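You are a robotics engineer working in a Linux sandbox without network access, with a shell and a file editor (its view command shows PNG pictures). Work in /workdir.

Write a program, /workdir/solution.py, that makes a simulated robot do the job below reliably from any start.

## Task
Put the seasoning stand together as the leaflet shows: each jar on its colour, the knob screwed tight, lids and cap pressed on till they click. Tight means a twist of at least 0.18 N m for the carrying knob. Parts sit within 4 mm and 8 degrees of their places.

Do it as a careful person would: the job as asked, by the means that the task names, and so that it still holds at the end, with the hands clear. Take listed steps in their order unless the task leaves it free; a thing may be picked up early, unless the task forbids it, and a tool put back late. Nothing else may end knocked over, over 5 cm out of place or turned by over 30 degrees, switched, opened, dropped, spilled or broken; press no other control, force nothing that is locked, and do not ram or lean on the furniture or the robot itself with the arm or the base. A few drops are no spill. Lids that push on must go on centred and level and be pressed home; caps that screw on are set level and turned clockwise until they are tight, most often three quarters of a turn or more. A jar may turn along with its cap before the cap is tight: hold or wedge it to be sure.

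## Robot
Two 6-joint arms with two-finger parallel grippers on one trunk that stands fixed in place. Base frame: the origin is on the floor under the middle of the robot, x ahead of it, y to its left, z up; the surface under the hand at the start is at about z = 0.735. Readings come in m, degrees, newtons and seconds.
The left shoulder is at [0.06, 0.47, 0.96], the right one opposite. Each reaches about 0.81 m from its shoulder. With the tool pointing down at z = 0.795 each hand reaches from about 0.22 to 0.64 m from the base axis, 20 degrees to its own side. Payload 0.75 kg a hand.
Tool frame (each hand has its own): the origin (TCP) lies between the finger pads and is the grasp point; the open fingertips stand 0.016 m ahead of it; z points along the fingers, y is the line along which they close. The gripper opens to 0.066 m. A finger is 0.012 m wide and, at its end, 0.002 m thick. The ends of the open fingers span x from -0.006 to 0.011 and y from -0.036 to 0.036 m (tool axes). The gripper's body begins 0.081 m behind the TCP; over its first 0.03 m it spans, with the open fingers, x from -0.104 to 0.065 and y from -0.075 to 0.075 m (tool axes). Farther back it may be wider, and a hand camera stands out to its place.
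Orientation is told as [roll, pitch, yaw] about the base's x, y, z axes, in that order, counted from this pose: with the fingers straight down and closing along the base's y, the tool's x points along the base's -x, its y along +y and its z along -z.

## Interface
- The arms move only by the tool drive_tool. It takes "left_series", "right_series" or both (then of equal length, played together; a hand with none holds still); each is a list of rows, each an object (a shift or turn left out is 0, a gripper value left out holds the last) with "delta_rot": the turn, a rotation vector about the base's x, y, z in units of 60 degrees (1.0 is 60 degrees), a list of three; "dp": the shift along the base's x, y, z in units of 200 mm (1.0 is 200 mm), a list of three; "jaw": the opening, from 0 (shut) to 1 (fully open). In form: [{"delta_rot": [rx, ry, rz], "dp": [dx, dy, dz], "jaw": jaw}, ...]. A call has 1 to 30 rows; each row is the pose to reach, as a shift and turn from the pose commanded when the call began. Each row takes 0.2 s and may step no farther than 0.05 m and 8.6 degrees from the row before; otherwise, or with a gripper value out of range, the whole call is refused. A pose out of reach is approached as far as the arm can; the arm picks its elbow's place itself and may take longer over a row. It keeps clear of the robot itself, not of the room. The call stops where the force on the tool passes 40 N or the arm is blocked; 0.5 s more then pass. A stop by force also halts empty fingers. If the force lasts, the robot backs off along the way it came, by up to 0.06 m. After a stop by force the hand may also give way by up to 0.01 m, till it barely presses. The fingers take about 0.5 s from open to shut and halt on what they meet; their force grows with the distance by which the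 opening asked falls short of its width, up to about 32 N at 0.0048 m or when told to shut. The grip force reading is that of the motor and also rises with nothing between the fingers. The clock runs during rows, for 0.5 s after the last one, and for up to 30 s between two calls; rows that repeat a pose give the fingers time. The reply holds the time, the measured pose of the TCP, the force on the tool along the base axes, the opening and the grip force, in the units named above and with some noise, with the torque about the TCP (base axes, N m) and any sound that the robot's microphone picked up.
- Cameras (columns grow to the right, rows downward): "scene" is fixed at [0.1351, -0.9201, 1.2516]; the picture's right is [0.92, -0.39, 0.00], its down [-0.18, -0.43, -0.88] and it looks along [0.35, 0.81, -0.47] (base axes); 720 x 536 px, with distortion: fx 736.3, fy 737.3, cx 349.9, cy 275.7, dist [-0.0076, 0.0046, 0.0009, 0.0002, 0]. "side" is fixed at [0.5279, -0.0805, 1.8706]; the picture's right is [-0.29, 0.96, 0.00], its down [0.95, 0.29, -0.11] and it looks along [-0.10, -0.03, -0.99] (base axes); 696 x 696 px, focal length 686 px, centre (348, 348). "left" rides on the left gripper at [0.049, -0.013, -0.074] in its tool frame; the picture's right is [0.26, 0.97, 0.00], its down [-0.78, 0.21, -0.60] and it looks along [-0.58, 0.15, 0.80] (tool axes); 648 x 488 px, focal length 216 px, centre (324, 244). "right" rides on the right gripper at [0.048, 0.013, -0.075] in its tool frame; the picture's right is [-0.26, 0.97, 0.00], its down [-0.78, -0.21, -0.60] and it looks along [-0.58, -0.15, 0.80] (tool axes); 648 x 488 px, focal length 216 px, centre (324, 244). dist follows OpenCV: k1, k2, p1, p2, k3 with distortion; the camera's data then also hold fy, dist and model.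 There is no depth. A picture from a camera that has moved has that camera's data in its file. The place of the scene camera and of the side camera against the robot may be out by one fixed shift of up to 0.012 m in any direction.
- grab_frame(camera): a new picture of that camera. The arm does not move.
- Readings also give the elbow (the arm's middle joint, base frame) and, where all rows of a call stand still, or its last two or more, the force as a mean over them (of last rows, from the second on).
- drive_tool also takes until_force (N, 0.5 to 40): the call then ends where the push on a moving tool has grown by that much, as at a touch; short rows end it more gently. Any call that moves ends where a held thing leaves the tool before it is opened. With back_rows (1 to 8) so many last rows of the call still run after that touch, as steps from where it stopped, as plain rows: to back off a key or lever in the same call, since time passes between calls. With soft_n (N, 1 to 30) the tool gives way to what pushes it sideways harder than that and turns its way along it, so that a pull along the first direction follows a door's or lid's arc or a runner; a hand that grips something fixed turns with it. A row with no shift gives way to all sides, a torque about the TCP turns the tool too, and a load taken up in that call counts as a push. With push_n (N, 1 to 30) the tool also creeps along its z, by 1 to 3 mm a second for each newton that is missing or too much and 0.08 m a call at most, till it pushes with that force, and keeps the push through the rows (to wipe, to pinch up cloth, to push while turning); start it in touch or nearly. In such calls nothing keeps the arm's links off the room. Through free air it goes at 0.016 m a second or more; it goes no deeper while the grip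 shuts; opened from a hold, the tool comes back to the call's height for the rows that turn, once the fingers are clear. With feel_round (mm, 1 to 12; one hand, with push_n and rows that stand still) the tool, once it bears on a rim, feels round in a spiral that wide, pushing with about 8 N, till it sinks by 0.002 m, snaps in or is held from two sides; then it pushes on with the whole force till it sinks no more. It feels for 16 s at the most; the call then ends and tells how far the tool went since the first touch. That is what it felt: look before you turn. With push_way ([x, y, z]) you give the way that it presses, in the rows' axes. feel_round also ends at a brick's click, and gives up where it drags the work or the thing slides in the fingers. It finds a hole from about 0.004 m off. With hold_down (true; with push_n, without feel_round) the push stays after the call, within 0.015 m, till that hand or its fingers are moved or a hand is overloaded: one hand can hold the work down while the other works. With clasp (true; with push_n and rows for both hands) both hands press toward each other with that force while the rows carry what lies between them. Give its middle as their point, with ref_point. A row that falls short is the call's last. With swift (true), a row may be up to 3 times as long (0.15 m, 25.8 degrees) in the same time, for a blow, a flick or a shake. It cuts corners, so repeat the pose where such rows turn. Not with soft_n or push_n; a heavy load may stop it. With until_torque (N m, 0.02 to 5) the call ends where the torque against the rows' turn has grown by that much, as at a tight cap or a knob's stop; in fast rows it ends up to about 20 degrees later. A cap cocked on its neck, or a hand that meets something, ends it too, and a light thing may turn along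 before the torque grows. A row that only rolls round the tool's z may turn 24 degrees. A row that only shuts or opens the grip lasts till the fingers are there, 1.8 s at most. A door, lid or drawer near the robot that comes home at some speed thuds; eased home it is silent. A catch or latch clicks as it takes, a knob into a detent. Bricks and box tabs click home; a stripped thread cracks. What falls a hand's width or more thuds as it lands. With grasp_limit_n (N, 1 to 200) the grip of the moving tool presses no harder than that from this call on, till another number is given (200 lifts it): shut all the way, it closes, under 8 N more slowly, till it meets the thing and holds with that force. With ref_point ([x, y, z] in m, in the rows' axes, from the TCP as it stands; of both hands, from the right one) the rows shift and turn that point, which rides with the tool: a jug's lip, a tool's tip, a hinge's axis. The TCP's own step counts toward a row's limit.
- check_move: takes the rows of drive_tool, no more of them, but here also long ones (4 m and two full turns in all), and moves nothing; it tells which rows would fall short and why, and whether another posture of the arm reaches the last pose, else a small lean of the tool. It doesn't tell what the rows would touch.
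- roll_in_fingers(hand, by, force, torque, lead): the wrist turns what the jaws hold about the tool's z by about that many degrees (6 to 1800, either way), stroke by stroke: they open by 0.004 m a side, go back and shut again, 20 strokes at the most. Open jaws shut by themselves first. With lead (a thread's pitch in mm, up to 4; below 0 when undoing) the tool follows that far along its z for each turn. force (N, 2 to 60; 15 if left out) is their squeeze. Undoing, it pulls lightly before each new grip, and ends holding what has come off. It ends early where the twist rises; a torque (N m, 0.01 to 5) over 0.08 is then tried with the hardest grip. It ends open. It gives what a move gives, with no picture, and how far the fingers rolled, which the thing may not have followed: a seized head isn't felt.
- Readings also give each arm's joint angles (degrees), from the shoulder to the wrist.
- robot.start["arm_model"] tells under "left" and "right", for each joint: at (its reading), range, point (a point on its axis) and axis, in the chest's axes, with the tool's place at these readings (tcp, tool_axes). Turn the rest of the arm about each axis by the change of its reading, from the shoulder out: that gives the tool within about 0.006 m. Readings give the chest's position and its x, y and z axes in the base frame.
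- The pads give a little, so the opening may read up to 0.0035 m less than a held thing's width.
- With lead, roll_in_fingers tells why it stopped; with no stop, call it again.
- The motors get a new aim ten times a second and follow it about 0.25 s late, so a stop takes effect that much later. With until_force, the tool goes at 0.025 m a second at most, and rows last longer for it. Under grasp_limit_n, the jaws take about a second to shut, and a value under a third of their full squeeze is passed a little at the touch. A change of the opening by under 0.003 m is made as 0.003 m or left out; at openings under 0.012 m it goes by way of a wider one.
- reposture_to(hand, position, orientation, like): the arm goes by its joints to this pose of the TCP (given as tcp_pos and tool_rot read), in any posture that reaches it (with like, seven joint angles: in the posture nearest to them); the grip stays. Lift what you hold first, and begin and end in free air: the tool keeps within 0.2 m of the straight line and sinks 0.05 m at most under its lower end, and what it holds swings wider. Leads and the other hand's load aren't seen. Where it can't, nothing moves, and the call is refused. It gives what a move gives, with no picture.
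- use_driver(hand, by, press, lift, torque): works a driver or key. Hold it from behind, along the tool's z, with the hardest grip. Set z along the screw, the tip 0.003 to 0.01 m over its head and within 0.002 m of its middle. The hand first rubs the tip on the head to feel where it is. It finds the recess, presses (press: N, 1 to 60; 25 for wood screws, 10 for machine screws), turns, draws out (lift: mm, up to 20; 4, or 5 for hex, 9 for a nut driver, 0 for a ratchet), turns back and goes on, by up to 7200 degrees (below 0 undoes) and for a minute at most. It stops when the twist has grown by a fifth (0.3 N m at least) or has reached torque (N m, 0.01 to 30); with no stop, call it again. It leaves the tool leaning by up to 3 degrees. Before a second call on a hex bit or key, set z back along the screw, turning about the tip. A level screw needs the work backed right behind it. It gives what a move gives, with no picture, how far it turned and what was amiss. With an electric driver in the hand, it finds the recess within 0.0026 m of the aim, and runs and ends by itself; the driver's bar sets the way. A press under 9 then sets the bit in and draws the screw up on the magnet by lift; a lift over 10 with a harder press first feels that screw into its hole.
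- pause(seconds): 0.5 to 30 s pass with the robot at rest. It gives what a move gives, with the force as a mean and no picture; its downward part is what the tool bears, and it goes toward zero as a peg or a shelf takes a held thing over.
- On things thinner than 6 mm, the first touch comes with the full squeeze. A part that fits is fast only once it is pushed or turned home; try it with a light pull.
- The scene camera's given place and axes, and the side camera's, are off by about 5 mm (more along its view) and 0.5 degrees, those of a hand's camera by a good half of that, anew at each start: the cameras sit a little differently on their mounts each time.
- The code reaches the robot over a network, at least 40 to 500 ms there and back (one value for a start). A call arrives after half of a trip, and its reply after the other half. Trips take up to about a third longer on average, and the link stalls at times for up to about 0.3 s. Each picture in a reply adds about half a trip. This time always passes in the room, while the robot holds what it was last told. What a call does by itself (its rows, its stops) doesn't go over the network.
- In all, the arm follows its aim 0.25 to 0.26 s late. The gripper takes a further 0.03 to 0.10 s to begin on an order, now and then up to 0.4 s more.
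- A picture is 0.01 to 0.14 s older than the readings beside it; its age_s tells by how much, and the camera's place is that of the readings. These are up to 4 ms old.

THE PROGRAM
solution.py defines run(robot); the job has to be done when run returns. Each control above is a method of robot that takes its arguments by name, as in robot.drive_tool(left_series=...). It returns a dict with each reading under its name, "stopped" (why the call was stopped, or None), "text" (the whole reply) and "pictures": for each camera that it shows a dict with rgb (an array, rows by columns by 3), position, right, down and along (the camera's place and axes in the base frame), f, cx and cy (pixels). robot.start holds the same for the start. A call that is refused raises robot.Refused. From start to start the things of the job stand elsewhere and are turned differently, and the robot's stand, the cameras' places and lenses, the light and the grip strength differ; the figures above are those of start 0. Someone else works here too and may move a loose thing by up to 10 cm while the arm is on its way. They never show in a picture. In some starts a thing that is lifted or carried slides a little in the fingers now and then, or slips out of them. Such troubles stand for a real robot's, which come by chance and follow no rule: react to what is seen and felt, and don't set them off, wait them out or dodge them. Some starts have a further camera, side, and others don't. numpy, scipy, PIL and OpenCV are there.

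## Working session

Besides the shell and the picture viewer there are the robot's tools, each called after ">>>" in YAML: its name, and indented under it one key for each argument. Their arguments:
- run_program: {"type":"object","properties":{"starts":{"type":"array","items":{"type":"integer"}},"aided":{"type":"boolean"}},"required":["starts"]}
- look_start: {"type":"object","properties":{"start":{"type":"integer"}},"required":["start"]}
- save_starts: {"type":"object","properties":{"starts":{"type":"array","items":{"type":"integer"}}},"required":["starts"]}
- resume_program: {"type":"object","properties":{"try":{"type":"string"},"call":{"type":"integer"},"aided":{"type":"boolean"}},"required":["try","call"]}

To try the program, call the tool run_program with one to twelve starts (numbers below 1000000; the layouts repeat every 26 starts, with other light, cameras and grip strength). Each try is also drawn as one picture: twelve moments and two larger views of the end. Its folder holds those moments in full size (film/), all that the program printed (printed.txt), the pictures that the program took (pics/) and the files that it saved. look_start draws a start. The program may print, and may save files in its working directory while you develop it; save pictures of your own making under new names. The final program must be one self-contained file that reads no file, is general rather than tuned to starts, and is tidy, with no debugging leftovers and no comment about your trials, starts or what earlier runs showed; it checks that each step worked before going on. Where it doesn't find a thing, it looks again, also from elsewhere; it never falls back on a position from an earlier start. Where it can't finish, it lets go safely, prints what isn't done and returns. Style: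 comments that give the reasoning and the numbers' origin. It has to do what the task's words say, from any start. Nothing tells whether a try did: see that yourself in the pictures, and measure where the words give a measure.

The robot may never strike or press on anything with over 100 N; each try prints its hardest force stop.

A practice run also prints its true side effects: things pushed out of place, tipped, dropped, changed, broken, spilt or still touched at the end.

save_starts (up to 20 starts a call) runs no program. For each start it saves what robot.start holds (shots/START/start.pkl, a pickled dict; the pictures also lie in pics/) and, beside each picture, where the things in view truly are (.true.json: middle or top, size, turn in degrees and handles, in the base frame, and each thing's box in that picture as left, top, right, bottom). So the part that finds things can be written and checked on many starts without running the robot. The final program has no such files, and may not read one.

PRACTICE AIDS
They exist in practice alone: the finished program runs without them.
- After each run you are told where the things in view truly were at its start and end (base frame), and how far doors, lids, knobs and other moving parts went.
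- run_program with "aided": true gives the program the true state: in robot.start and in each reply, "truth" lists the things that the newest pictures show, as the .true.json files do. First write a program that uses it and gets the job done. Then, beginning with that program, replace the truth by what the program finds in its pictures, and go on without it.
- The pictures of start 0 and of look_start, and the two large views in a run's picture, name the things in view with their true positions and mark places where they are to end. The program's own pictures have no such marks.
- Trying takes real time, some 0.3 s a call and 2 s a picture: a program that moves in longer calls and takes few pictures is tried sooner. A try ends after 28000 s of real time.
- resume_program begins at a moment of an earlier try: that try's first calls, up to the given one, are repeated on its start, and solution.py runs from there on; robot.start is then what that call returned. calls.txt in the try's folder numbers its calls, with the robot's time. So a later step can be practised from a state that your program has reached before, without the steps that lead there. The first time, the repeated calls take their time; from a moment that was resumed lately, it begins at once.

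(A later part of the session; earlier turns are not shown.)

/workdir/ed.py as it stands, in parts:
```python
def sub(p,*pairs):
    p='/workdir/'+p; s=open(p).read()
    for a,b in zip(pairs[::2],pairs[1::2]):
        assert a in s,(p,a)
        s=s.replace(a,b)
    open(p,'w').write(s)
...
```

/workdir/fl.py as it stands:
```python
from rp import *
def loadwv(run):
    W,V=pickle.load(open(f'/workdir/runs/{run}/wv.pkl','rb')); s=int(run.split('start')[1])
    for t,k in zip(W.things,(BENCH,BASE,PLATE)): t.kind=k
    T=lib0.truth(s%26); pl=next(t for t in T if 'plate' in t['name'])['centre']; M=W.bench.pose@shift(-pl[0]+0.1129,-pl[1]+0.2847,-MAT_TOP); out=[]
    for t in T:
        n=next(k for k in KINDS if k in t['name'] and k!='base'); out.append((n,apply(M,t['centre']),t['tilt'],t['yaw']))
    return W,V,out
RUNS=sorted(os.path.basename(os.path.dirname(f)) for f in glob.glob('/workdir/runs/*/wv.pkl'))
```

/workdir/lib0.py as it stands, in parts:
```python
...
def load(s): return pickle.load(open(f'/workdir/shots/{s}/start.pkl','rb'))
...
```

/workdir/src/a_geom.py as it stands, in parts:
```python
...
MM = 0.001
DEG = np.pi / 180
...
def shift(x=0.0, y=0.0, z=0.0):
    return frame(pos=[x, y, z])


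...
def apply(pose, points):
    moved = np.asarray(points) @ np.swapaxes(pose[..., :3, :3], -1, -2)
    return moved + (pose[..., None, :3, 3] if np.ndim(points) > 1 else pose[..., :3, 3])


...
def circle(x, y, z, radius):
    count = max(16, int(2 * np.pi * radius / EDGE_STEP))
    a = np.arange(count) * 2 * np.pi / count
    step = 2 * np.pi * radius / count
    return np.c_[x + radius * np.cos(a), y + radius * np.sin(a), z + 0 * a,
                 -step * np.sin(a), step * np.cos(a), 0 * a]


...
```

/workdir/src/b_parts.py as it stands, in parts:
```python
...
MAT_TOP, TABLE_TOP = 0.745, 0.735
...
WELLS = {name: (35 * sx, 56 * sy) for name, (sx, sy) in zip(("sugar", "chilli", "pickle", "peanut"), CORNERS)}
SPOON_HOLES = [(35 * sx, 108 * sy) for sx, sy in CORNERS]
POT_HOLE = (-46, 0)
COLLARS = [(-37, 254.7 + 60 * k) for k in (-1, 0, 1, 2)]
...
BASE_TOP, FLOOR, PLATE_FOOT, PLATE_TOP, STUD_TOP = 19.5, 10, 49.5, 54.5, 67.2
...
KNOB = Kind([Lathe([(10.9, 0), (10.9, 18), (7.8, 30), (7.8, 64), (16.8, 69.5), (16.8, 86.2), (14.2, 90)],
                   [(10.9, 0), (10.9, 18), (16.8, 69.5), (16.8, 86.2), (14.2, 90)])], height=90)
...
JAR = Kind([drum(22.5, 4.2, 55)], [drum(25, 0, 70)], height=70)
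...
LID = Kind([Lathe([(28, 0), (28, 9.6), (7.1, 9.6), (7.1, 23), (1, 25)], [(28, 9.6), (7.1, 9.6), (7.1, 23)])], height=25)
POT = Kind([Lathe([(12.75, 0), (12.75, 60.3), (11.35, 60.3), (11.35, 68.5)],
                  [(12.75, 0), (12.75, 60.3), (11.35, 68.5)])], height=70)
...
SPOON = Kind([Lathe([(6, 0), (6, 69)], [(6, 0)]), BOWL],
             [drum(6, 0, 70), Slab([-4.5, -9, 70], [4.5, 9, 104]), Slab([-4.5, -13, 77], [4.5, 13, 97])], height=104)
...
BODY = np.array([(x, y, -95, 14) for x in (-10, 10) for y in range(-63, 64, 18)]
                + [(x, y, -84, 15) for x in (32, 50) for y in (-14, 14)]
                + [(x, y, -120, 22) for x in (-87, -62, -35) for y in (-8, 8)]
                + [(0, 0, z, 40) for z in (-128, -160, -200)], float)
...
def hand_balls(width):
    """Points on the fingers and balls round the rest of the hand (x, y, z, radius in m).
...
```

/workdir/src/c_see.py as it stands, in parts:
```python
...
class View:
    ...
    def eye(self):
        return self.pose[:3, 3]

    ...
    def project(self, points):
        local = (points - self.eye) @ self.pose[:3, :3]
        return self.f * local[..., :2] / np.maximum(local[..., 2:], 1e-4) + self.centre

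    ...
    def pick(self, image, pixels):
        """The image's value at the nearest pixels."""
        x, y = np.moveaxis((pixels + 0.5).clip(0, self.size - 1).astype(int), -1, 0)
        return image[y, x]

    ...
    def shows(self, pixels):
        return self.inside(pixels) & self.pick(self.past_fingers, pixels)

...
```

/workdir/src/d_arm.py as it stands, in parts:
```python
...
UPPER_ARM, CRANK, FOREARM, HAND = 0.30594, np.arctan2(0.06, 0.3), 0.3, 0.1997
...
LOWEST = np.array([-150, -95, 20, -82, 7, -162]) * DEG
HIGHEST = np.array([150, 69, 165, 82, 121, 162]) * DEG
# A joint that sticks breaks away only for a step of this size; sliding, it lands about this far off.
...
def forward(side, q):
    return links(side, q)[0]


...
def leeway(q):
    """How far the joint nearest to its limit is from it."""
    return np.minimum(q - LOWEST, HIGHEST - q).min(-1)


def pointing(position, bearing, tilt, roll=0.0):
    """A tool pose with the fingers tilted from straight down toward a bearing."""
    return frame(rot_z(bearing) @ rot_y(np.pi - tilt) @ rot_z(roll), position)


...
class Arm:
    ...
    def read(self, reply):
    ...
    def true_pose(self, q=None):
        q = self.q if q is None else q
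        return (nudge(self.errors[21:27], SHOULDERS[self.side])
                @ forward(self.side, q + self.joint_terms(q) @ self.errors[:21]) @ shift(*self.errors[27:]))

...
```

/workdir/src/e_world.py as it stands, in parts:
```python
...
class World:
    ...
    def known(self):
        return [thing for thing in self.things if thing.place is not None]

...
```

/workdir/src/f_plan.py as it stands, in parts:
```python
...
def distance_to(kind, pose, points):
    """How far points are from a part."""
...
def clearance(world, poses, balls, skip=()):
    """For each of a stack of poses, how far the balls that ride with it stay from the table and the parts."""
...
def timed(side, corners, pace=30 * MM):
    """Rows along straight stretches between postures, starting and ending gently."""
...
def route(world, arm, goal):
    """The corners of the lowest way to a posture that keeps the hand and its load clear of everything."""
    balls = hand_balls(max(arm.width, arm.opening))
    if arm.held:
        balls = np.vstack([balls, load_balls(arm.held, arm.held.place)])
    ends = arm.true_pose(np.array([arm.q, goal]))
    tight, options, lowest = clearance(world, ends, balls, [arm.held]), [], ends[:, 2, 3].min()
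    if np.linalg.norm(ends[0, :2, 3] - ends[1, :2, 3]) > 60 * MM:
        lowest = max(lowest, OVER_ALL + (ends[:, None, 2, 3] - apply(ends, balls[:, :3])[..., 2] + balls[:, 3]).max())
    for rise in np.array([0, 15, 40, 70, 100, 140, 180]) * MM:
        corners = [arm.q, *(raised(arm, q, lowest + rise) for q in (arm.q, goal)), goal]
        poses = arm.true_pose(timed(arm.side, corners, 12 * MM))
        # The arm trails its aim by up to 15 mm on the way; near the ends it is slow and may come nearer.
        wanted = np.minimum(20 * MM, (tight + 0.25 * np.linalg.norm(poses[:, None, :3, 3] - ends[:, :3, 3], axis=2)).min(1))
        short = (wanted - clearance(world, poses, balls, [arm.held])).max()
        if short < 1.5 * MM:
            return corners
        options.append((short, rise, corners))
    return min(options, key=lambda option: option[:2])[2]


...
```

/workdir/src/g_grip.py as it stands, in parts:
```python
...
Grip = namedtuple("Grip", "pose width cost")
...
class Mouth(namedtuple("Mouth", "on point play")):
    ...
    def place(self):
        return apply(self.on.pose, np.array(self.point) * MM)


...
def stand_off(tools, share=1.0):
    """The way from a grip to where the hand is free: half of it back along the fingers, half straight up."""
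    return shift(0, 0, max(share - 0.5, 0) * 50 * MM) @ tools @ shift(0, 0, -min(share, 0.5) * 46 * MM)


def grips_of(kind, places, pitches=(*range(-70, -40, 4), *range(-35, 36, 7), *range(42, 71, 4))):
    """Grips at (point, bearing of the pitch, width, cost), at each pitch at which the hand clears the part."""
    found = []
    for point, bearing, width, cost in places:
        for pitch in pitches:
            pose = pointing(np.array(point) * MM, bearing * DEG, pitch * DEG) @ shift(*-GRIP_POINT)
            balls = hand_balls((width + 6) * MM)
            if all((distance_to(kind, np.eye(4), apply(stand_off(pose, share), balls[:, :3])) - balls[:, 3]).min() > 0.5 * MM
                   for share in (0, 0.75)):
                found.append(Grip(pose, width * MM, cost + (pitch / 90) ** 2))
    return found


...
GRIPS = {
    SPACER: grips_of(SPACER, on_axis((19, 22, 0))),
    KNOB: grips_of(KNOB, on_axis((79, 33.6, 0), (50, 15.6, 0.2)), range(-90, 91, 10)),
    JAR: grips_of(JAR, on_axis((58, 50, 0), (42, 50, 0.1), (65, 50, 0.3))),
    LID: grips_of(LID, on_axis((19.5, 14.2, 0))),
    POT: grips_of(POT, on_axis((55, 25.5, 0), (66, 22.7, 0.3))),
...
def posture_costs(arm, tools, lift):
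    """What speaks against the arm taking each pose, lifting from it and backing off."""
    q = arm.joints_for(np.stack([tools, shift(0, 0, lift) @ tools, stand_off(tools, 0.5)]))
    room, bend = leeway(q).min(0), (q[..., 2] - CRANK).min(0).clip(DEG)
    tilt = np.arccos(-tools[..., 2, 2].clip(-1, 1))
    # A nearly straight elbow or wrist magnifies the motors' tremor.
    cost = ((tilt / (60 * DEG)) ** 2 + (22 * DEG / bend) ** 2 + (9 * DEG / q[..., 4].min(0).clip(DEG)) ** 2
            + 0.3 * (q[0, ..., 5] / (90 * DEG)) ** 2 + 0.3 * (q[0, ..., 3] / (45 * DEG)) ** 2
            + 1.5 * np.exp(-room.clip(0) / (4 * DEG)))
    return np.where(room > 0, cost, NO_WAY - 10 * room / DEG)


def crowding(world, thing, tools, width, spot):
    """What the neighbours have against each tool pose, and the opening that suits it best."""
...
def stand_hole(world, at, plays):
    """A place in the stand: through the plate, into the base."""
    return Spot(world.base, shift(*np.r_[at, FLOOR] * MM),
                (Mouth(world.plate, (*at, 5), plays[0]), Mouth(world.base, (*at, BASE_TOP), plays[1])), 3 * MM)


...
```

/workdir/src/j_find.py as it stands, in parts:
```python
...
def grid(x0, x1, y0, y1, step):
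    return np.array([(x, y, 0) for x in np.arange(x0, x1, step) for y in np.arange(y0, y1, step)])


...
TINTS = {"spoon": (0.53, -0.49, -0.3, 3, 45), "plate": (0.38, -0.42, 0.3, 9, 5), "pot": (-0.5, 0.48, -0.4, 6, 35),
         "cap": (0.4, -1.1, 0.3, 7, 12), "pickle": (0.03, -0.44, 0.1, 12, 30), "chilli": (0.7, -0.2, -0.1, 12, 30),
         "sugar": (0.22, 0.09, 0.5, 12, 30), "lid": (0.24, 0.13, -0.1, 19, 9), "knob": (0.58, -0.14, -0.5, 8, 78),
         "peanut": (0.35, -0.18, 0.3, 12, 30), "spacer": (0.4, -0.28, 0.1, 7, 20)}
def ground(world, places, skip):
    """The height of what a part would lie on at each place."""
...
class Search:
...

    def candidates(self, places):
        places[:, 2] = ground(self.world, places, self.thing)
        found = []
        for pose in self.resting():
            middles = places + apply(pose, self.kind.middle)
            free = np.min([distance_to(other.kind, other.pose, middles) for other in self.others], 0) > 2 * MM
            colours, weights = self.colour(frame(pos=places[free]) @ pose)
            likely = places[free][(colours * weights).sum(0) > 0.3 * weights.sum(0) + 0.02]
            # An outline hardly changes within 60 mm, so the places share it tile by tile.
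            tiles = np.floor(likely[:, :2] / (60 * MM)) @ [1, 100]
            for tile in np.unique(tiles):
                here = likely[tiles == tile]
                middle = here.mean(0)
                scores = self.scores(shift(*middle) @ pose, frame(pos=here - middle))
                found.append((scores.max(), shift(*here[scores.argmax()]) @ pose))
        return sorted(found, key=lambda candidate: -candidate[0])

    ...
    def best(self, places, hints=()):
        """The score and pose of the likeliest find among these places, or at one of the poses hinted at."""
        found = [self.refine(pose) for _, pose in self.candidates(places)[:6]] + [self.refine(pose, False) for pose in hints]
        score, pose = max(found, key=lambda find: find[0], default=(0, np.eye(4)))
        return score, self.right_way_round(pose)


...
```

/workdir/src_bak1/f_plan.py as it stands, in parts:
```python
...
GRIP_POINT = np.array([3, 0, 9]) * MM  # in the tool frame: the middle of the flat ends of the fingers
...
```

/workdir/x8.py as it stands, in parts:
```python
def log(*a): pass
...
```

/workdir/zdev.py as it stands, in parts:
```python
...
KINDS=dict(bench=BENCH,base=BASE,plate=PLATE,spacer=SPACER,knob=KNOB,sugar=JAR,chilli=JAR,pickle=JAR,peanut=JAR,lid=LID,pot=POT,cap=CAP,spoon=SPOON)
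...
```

View /workdir/v/a.png

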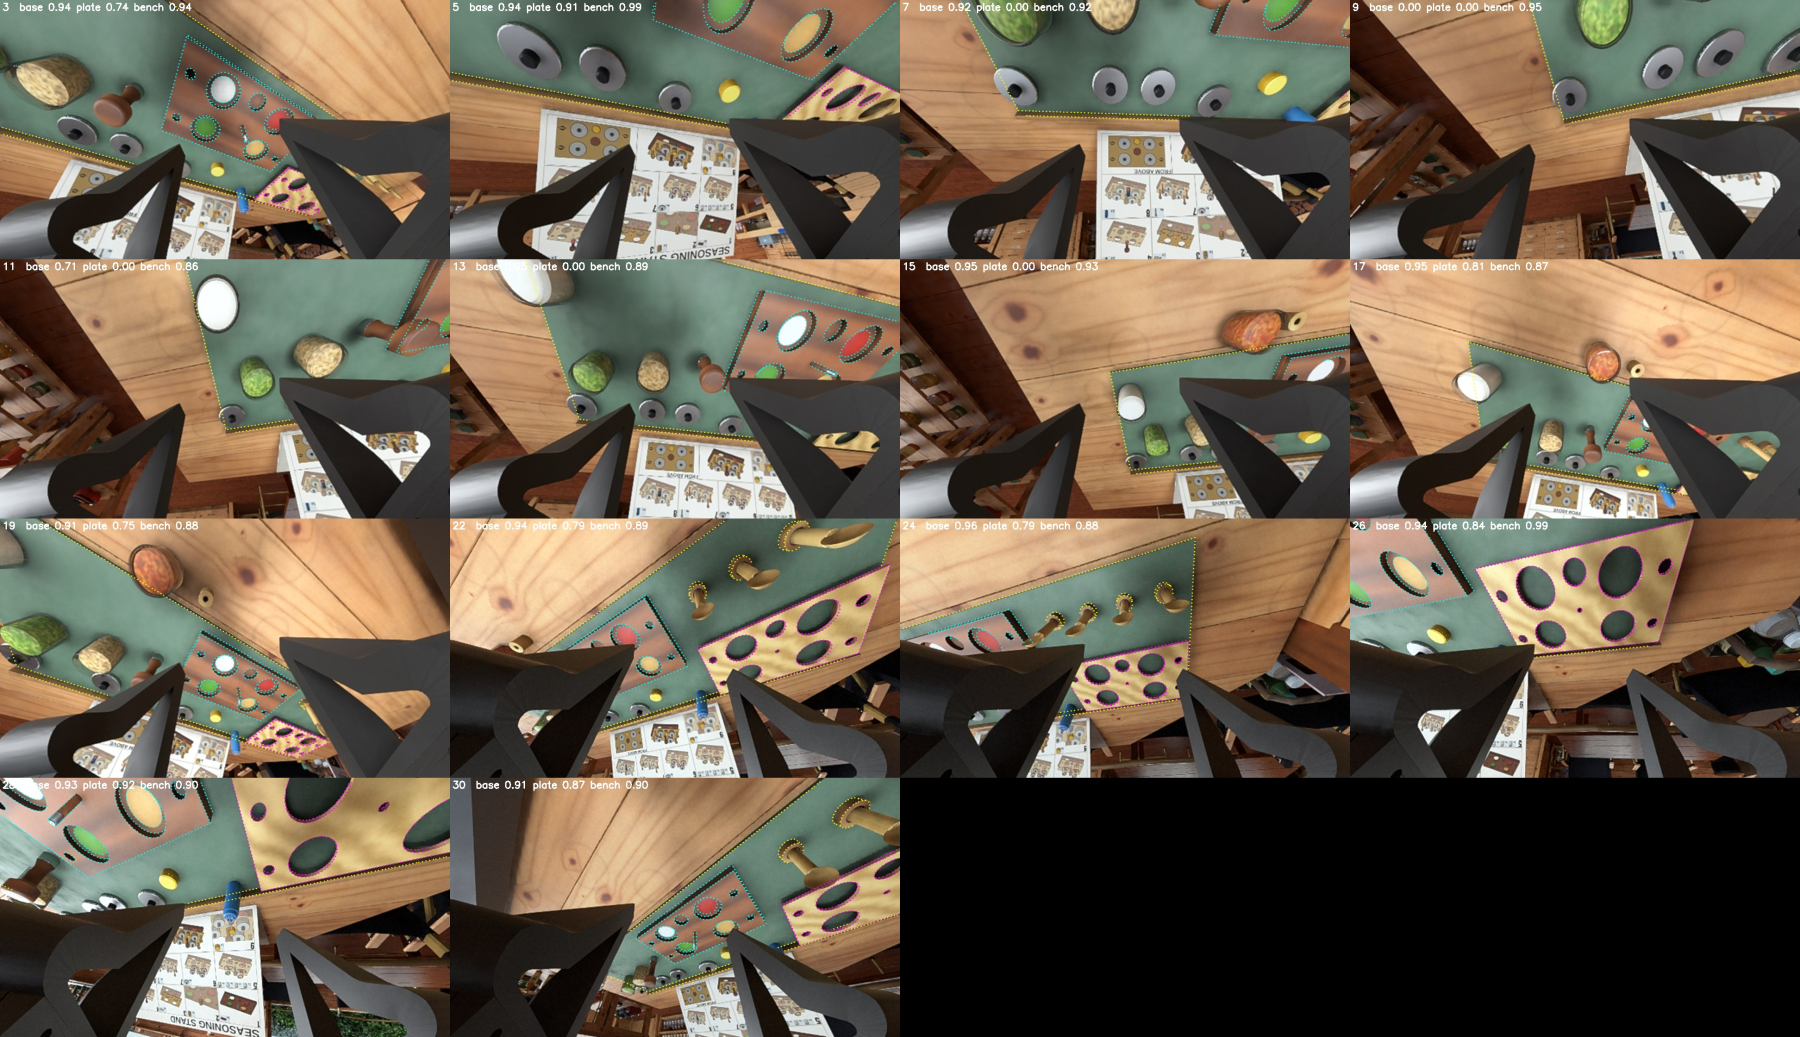

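```bash
cd /workdir && export OMP_NUM_THREADS=1 OPENBLAS_NUM_THREADS=1; cat > q4.py <<'E'
from fl import *
import collections
acc=collections.defaultdict(list)
def logs_of(W,view):
    logs = np.log(view.smooth + 4)
    logs = np.dstack([logs[..., 0] - logs[..., 1], logs[..., 2] - logs[..., 1], logs[..., 1]])
    mat = apply(W.bench.pose, grid(-0.08, 0.19, -0.41, 0.41, 10 * MM))
    mat = view.project(mat[ground(W, mat, None) < MAT_TOP + 5 * MM]); mat = view.pick(logs, mat[view.shows(mat)])
    return logs-np.median(mat[mat[:, 0] <= np.median(mat[:, 0])], 0)
for r in RUNS:
    W,V,T=loadwv(r); LG=[logs_of(W,v) for v in V]
    # cap: most yellow place
    P=apply(W.bench.pose,grid(0.05,0.2,-0.2,0.2,3*MM))+[0,0,0.012]
    sc=np.array([np.where(v.shows(v.project(P)),v.pick(l,v.project(P))[:,1],np.nan) for v,l in zip(V,LG)]); c=P[np.nanargmin(np.nanmedian(sc,0))]
    for n,c,tilt,yaw in T+[('cap',c-[0,0,0.0025],0,0)]:
        if n in('spoon','plate') or tilt>5: continue
        *tint,rad,h=TINTS[n]; ring=circle(0,0,h*MM,rad*MM)[:,:3]+c-KINDS[n].middle; vals=[];ws=[]
        for v,l in zip(V,LG):
            px=v.project(ring)
            if v.shows(px).all() and np.linalg.norm(c-v.eye)<0.36: vals.append(np.median(v.pick(l,px),0))
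        if vals: acc[n].append(np.median(vals,0))
np.set_printoptions(precision=2)
for n,a in acc.items():
    a=np.array(a); print(n,len(a),'now',TINTS[n][:3],'med',np.median(a,0),'min',a.min(0),'max',a.max(0))
print(np.array(acc['cap']).T)
E
python q4.py 2>&1 | grep -v Warn
```

```text
spacer 18 now (0.4, -0.28, 0.1) med [ 0.42 -0.28  0.15] min [ 0.4  -0.34 -0.23] max [ 0.49 -0.2   0.35]
knob 7 now (0.58, -0.14, -0.5) med [ 0.53 -0.03 -0.26] min [ 0.52 -0.05 -0.35] max [ 0.55 -0.02 -0.22]
chilli 16 now (0.7, -0.2, -0.1) med [ 0.74 -0.25 -0.23] min [ 0.66 -0.44 -0.74] max [ 0.8  -0.16  0.05]
lid 72 now (0.24, 0.13, -0.1) med [ 0.25  0.15 -0.09] min [ 0.2   0.11 -0.57] max [0.34 0.19 0.14]
peanut 18 now (0.35, -0.18, 0.3) med [ 0.39 -0.19  0.13] min [ 0.34 -0.25 -0.08] max [ 0.44 -0.13  0.33]
pickle 20 now (0.03, -0.44, 0.1) med [ 0.06 -0.47  0.1 ] min [ 0.02 -0.54 -0.12] max [ 0.09 -0.43  0.21]
pot 20 now (-0.5, 0.48, -0.4) med [-0.5   0.49 -0.63] min [-0.58  0.36 -0.83] max [-0.38  0.62  0.  ]
cap 20 now (0.4, -1.1, 0.3) med [ 0.4  -0.93 -0.01] min [ 0.27 -1.05 -0.77] max [ 0.43 -0.55  0.13]
sugar 10 now (0.22, 0.09, 0.5) med [0.24 0.1  0.5 ] min [0.22 0.04 0.38] max [0.29 0.12 0.63]
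[[ 0.43  0.4   0.4   0.38  0.39  0.42  0.43  0.39  0.38  0.34  0.42  0.41  0.4   0.27  0.43  0.43  0.43  0.4   0.32  0.33]
 [-0.99 -1.05 -0.88 -0.95 -0.96 -0.9  -0.99 -0.87 -0.85 -0.88 -0.96 -1.03 -0.91 -0.55 -0.98 -0.97 -0.89 -1.04 -0.71 -0.8 ]
 [-0.69  0.11 -0.   -0.24  0.11  0.03 -0.77 -0.04  0.04  0.09  0.1  -0.64  0.09  0.02  0.13 -0.53 -0.34 -0.42 -0.01 -0.16]]
```

```bash
cd /workdir && cat > q5.py <<'E'
import pickle,numpy as np,glob,re,sys
for d in sorted(glob.glob('runs/%s*'%sys.argv[1])):
    try: L=pickle.load(open(d+'/log.pkl','rb'))
    except Exception: continue
    takes=[(int(l.split()[0]),l.split('TAKE ')[1].split('(')[0]) for l in open(d+'/log.txt') if ' TAKE ' in l]
    lim=int(sys.argv[2]) if len(sys.argv)>2 else 9999
    seen=[]; out=[]
    for n,k,kw,o in L:
        if n>lim: break
        if k!='grab_frame': continue
        cur=[t for m,t in takes if m<n][-1:] or ['-']
        for t in o.get('truth') or []:
            c=np.array(t['centre']); same=[s for s in seen if s[0]==t['name']]
            s=min(same,key=lambda s:np.linalg.norm(s[1]-c),default=None)
            cnt=4 if ('lid' in t['name'] or 'spoon' in t['name']) else 1
            if s is None or (len(same)<cnt and np.linalg.norm(s[1]-c)>0.02 and n<31): seen.append([t['name'],c,n]); continue
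            dd=np.linalg.norm(s[1]-c)
            if dd>0.015 and c[2]<0.8 and abs(c[2]-s[1][2])<0.012 and not (cur[0].split()[0] in t['name'] and n-[m for m,_ in takes if m<n][-1]>5): out.append('%d %s %s->%s(seen %d) cur %s'%(n,t['name'],(s[1][:2]*1e3).round().astype(int),(c[:2]*1e3).round().astype(int),s[2],cur[0]))
            s[1]=c; s[2]=n
    print(d[5:],' ; '.join(out[:5]))
E
python q5.py 016 560
```

```text
016_start0 286 peanut jar [ 528 -311]->[ 589 -366](seen 283) cur peanut jar
016_start1 312 peanut jar [ 528 -311]->[ 528 -232](seen 309) cur peanut jar
016_start13 
016_start14 180 jar lid [ 293 -116]->[ 212 -122](seen 176) cur knob
016_start2 555 jar lid [ 625 -211]->[ 625 -121](seen 553) cur lid 3 ; 555 jar lid [ 625 -121]->[ 625 -211](seen 555) cur lid 3 ; 557 jar lid [ 625 -211]->[ 625 -121](seen 555) cur lid 3 ; 557 jar lid [ 625 -121]->[ 625 -211](seen 557) cur lid 3
016_start3 
016_start6 
016_start7 543 jar lid [596 -33]->[607  27](seen 540) cur lid 3 ; 545 jar lid [607  27]->[605 128](seen 543) cur lid 3 ; 545 jar lid [605 128]->[607  27](seen 545) cur lid 3 ; 554 jar lid [607  27]->[605 128](seen 552) cur spoon 4 ; 554 jar lid [605 128]->[607  27](seen 554) cur spoon 4
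```

```bash
cd /workdir && export OMP_NUM_THREADS=1 OPENBLAS_NUM_THREADS=1; python - <<'E'
from ed import *
sub('src/d_arm.py','HIGHEST = np.array([150, 69, 165, 82, 121, 162]) * DEG','HIGHEST = np.array([150, 69, 148, 82, 121, 162]) * DEG',
'''def pointing(''','''def off_trunk(side, q):
    """How far the hand stays from the trunk's top front edge, which the robot won't let it touch."""
    balls = np.vstack([BODY, [(0, y, z, 22) for y in (-40, 40) for z in (-15, -55)]]) * MM
    beyond = apply(forward(side, q), balls[:, :3])[..., ::2] - [0.175, 0.825]
    return (np.linalg.norm(beyond.clip(0), axis=-1) + beyond.max(-1).clip(None, 0) - balls[:, 3]).min(-1)


def pointing(''')
sub('src/g_grip.py','''    room, bend = leeway(q).min(0), (q[..., 2] - CRANK).min(0).clip(DEG)
''','''    room = np.minimum(leeway(q).min(0), (off_trunk(arm.side, q[0]) - 15 * MM) * DEG / (3 * MM))
    bend = (q[..., 2] - CRANK).min(0).clip(DEG)
''','''                found.append(Grip(pose, width * MM, cost + (pitch / 90) ** 2))
''','''                # A camera that looks down a tall part's axis sees neither its foot nor how it leans.
                aside = np.linalg.norm(apply(pose, [49 * MM, 0, -74 * MM])[:2]) / MM
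                blind = kind.height / (20 * MM) * np.exp(-(aside / (width / 2 + 8)) ** 6)
                found.append(Grip(pose, width * MM, cost + blind + (pitch / 90) ** 2))
''')
sub('src/f_plan.py','''        poses = arm.true_pose(timed(arm.side, corners, 12 * MM))
''','''        path = timed(arm.side, corners, 12 * MM)
        poses = arm.true_pose(path)
''','''        short = (wanted - clearance(world, poses, balls, [arm.held])).max()
''','''        short = (wanted - np.minimum(clearance(world, poses, balls, [arm.held]), off_trunk(arm.side, path) + 5 * MM)).max()
''')
sub('src/j_find.py',open('src/j_find.py').read().split('TINTS = ')[1].split('\n\n')[0],
'''{"spoon": (0.53, -0.49, -0.3, 3, 45), "plate": (0.38, -0.42, 0.3, 9, 5), "pot": (-0.49, 0.49, -0.5, 6, 35),
         "cap": (0.37, -0.85, 0, 7, 12), "pickle": (0.05, -0.47, 0.1, 12, 30), "chilli": (0.72, -0.26, -0.2, 12, 30),
         "sugar": (0.24, 0.09, 0.5, 12, 30), "lid": (0.25, 0.14, -0.1, 19, 9), "knob": (0.56, -0.09, -0.4, 8, 78),
         "peanut": (0.38, -0.19, 0.2, 12, 30), "spacer": (0.42, -0.28, 0.1, 7, 20)}''',
'''        score, pose = max(found, key=lambda find: find[0], default=(0, np.eye(4)))
''','''        found = [(score, pose) for score, pose in found if self.free(apply(pose, self.kind.middle)[None], 0)]
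        score, pose = max(found, key=lambda find: find[0], default=(0, np.eye(4)))
''','''            middles = places + apply(pose, self.kind.middle)
            free = np.min([distance_to(other.kind, other.pose, middles) for other in self.others], 0) > 2 * MM
''','''            free = self.free(places + apply(pose, self.kind.middle), 2 * MM)
''','''    def candidates(self, places):
''','''    def free(self, middles, margin):
        """Which of these places no other part takes up. One of the same kind would be found a second time."""
        return np.min([distance_to(other.kind, other.pose, middles) - (other.kind is self.kind) * 3 * MM
                       for other in self.others], 0) > margin

    def candidates(self, places):
''')
E
cat > q6.py <<'E'
from fl import *
import t7
def built(dx,dy):
    W,V,T=loadwv('016_start0')
    for a in W.arms: a.errors*=0
    W.bench.place=shift(0.4822+dx,-0.0556+dy,MAT_TOP); W.base.place=W.bench.place.copy(); W.plate.place=W.base.place@shift(0,0,PLATE_FOOT*MM)
    def add(n,k,p): t=W.add(n,k); t.place=W.base.place@p; return t
    add('knob',KNOB,shift(0,0,PLATE_TOP*MM))
    for n,at in WELLS.items(): add(n,JAR,shift(*np.r_[at,10]*MM)); add('lid '+n,LID,shift(*np.r_[at,72]*MM))
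    sp=[add('spoon %d'%k,SPOON,shift(*np.r_[at,0]*MM)) for k,at in enumerate(COLLARS)]
    return W,sp
def limit(W,t,tool,w):
    st=np.stack([stand_off(tool,s) for s in (0,.25,.5,1)]); B=hand_balls(w+9*MM); P=apply(st,B[:,:3])
    return min(((distance_to(o.kind,o.pose,P.reshape(-1,3)).reshape(4,-1)-B[:,3]).min().round(4)/MM,o.name) for o in W.known() if o is not t)
if __name__=='__main__':
  for dx,dy in ((0,0),(0,0.05),(0,0.1),(0,-0.05),(0.05,-0.05)):
    W,sp=built(dx,dy); print('==',dx,dy)
    for at in SPOON_HOLES+[POT_HOLE]:
        spot=stand_hole(W,at,(1.6,0.7)); spot.fall=0; line=str(at)
        for arm in W.arms:
            G=GRIPS[SPOON]; tools=spot.pose@np.array([g.pose for g in G]); c=posture_costs(arm,tools,spot.lift); ok=np.flatnonzero(c<20)
            if not len(ok): line+=' | %s -'%arm.side; continue
            more,_=crowding(W,sp[0],tools[ok],12*MM,spot); tot=c[ok]+more; k=ok[tot.argmin()]; z=G[k].pose[:3,2]
            line+=' | %s n%d best %.1f+%.1f tilt %d brg %d %s'%(arm.side,(tot<8).sum(),c[k],more[tot.argmin()],np.arccos(-z[2])/DEG,np.arctan2(z[1],z[0])/DEG,'%.0f %s'%limit(W,sp[0],tools[k],12*MM))
        print(line)
E
python q6.py; python - <<'E'
exec(open('/workdir/dev.py').read())
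for k,n in ((SPOON,'spoon'),(JAR,'jar'),(POT,'pot'),(KNOB,'knob')):
    print(n,len(GRIPS[k]),sorted({(round(apply(g.pose,GRIP_POINT)[2]/MM),round(np.arcsin(np.clip(-g.pose[2,0],-1,1))/DEG),round(float(g.cost),1)) for g in GRIPS[k]})[:27])
E
```

```text
== 0 0
(-35, -108) | left n0 best 2.2+215.1 tilt 54 brg -59 -12 knob | right n47 best 0.2+0.2 tilt 0 brg 75 10 plate
(-35, 108) | left n36 best 0.3+0.2 tilt 9 brg -75 9 plate | right n4 best 0.7+1.4 tilt 27 brg 75 4 lid chilli
(35, -108) | left - | right n45 best 0.3+0.2 tilt 9 brg 75 9 plate
(35, 108) | left n24 best 0.6+0.3 tilt 18 brg -75 9 plate | right n0 best 2.9+222.9 tilt 45 brg 90 -12 knob
(-46, 0) | left n2 best 2.8+0.3 tilt 63 brg 0 9 plate | right n1 best 1.0+3.7 tilt 36 brg 75 2 lid sugar
== 0 0.05
(-35, -108) | left n0 best 1.6+108.3 tilt 36 brg -75 -1 knob | right n47 best 0.2+0.2 tilt 0 brg 75 10 plate
(-35, 108) | left n45 best 0.3+0.2 tilt 0 brg -75 10 plate | right n0 best 1.1+108.3 tilt 36 brg 75 -1 knob
(35, -108) | left n0 best 2.0+397.0 tilt 54 brg -59 -30 knob | right n37 best 0.4+0.2 tilt 9 brg 75 9 plate
(35, 108) | left n35 best 0.4+0.3 tilt 18 brg -75 9 plate | right n0 best 2.0+397.0 tilt 54 brg 59 -30 knob
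(-46, 0) | left n2 best 3.4+0.3 tilt 63 brg 0 9 plate | right n2 best 3.8+0.3 tilt 63 brg 0 9 plate
== 0 0.1
(-35, -108) | left n2 best 0.8+1.4 tilt 27 brg -75 4 lid sugar | right n41 best 0.3+0.2 tilt 9 brg 75 9 plate
(-35, 108) | left n45 best 0.2+0.2 tilt 0 brg -75 10 plate | right n0 best 2.6+215.1 tilt 54 brg 59 -12 knob
(35, -108) | left n0 best 1.5+304.2 tilt 45 brg -75 -20 knob | right n26 best 0.5+0.3 tilt 18 brg 75 9 plate
(35, 108) | left n43 best 0.3+0.2 tilt 9 brg -75 9 plate | right -
(-46, 0) | left n1 best 1.0+3.7 tilt 36 brg -75 2 lid chilli | right n2 best 2.8+0.3 tilt 63 brg 0 9 plate
== 0 -0.05
(-35, -108) | left - | right n47 best 0.2+0.2 tilt 0 brg 75 10 plate
(-35, 108) | left n28 best 0.4+0.3 tilt 18 brg -75 9 plate | right n12 best 0.5+0.4 tilt 18 brg 75 7 lid chilli
(35, -108) | left - | right n48 best 0.3+0.2 tilt 0 brg 75 10 plate
(35, 108) | left n14 best 0.9+0.3 tilt 27 brg -75 8 plate | right n0 best 4.5+156.9 tilt 27 brg 90 -6 knob
(-46, 0) | left n1 best 1.0+3.7 tilt 36 brg -75 2 lid chilli | right n1 best 1.2+3.7 tilt 36 brg 75 2 lid sugar
== 0.05 -0.05
(-35, -108) | left - | right n48 best 0.2+0.2 tilt 0 brg 75 10 plate
(-35, 108) | left n16 best 0.7+0.3 tilt 27 brg -75 8 plate | right n4 best 0.7+1.4 tilt 27 brg 75 4 lid chilli
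(35, -108) | left - | right n42 best 0.4+0.2 tilt 9 brg 75 9 plate
(35, 108) | left n6 best 1.5+0.3 tilt 45 brg -75 8 plate | right n0 best 3.2+186.0 tilt 63 brg 0 -9 chilli
(-46, 0) | left n0 best 1.7+108.3 tilt 45 brg -75 -1 lid chilli | right n1 best 1.0+3.7 tilt 36 brg 75 2 lid sugar
spoon 76 [(61, -27, 5.3), (61, -18, 0.1), (61, -9, 0.0), (61, 0, 0.0), (61, 9, 0.0), (61, 18, 0.0), (61, 27, 0.1), (61, 36, 0.2), (61, 45, 0.2), (61, 54, 0.4), (61, 63, 0.5)]
jar 81 [(42, -70, 0.7), (42, -66, 0.6), (42, -62, 0.6), (42, -58, 0.5), (42, -54, 0.6), (42, -50, 1.5), (42, -46, 2.8), (42, -42, 3.6), (42, -35, 3.7), (42, -28, 3.7), (42, -21, 3.6), (42, -14, 3.1), (42, -7, 0.8), (42, 0, 0.1), (42, 7, 0.1), (42, 14, 0.1), (42, 21, 0.2), (42, 28, 0.2), (42, 35, 0.3), (42, 42, 0.3), (42, 46, 0.4), (42, 50, 0.4), (42, 54, 0.5), (42, 58, 0.5), (42, 62, 0.6), (42, 66, 0.6), (42, 70, 0.7)]
pot 54 [(55, -70, 0.6), (55, -66, 0.5), (55, -62, 0.5), (55, -58, 0.4), (55, -54, 0.4), (55, -50, 0.3), (55, -46, 0.3), (55, -42, 1.3), (55, -35, 3.6), (55, -28, 3.6), (55, -21, 3.3), (55, -14, 0.2), (55, -7, 0.0), (55, 0, 0.0), (55, 7, 0.0), (55, 14, 0.0), (55, 21, 0.1), (55, 28, 0.1), (55, 35, 0.2), (55, 42, 0.2), (55, 46, 0.3), (55, 50, 0.3), (55, 54, 0.4), (55, 58, 0.4), (55, 62, 0.5), (55, 66, 0.5), (55, 70, 0.6)]
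knob 25 [(50, -90, 1.2), (50, -80, 1.0), (50, -70, 0.8), (50, 70, 0.8), (50, 80, 1.0), (50, 90, 1.2), (79, -90, 1.0), (79, -80, 0.8), (79, -70, 0.6), (79, -60, 0.4), (79, -50, 0.3), (79, -40, 4.1), (79, -30, 4.6), (79, -20, 4.3), (79, -10, 0.1), (79, 0, 0.0), (79, 10, 0.0), (79, 20, 0.0), (79, 30, 0.1), (79, 40, 0.2), (79, 50, 0.3), (79, 60, 0.4), (79, 70, 0.6), (79, 80, 0.8), (79, 90, 1.0)]
```

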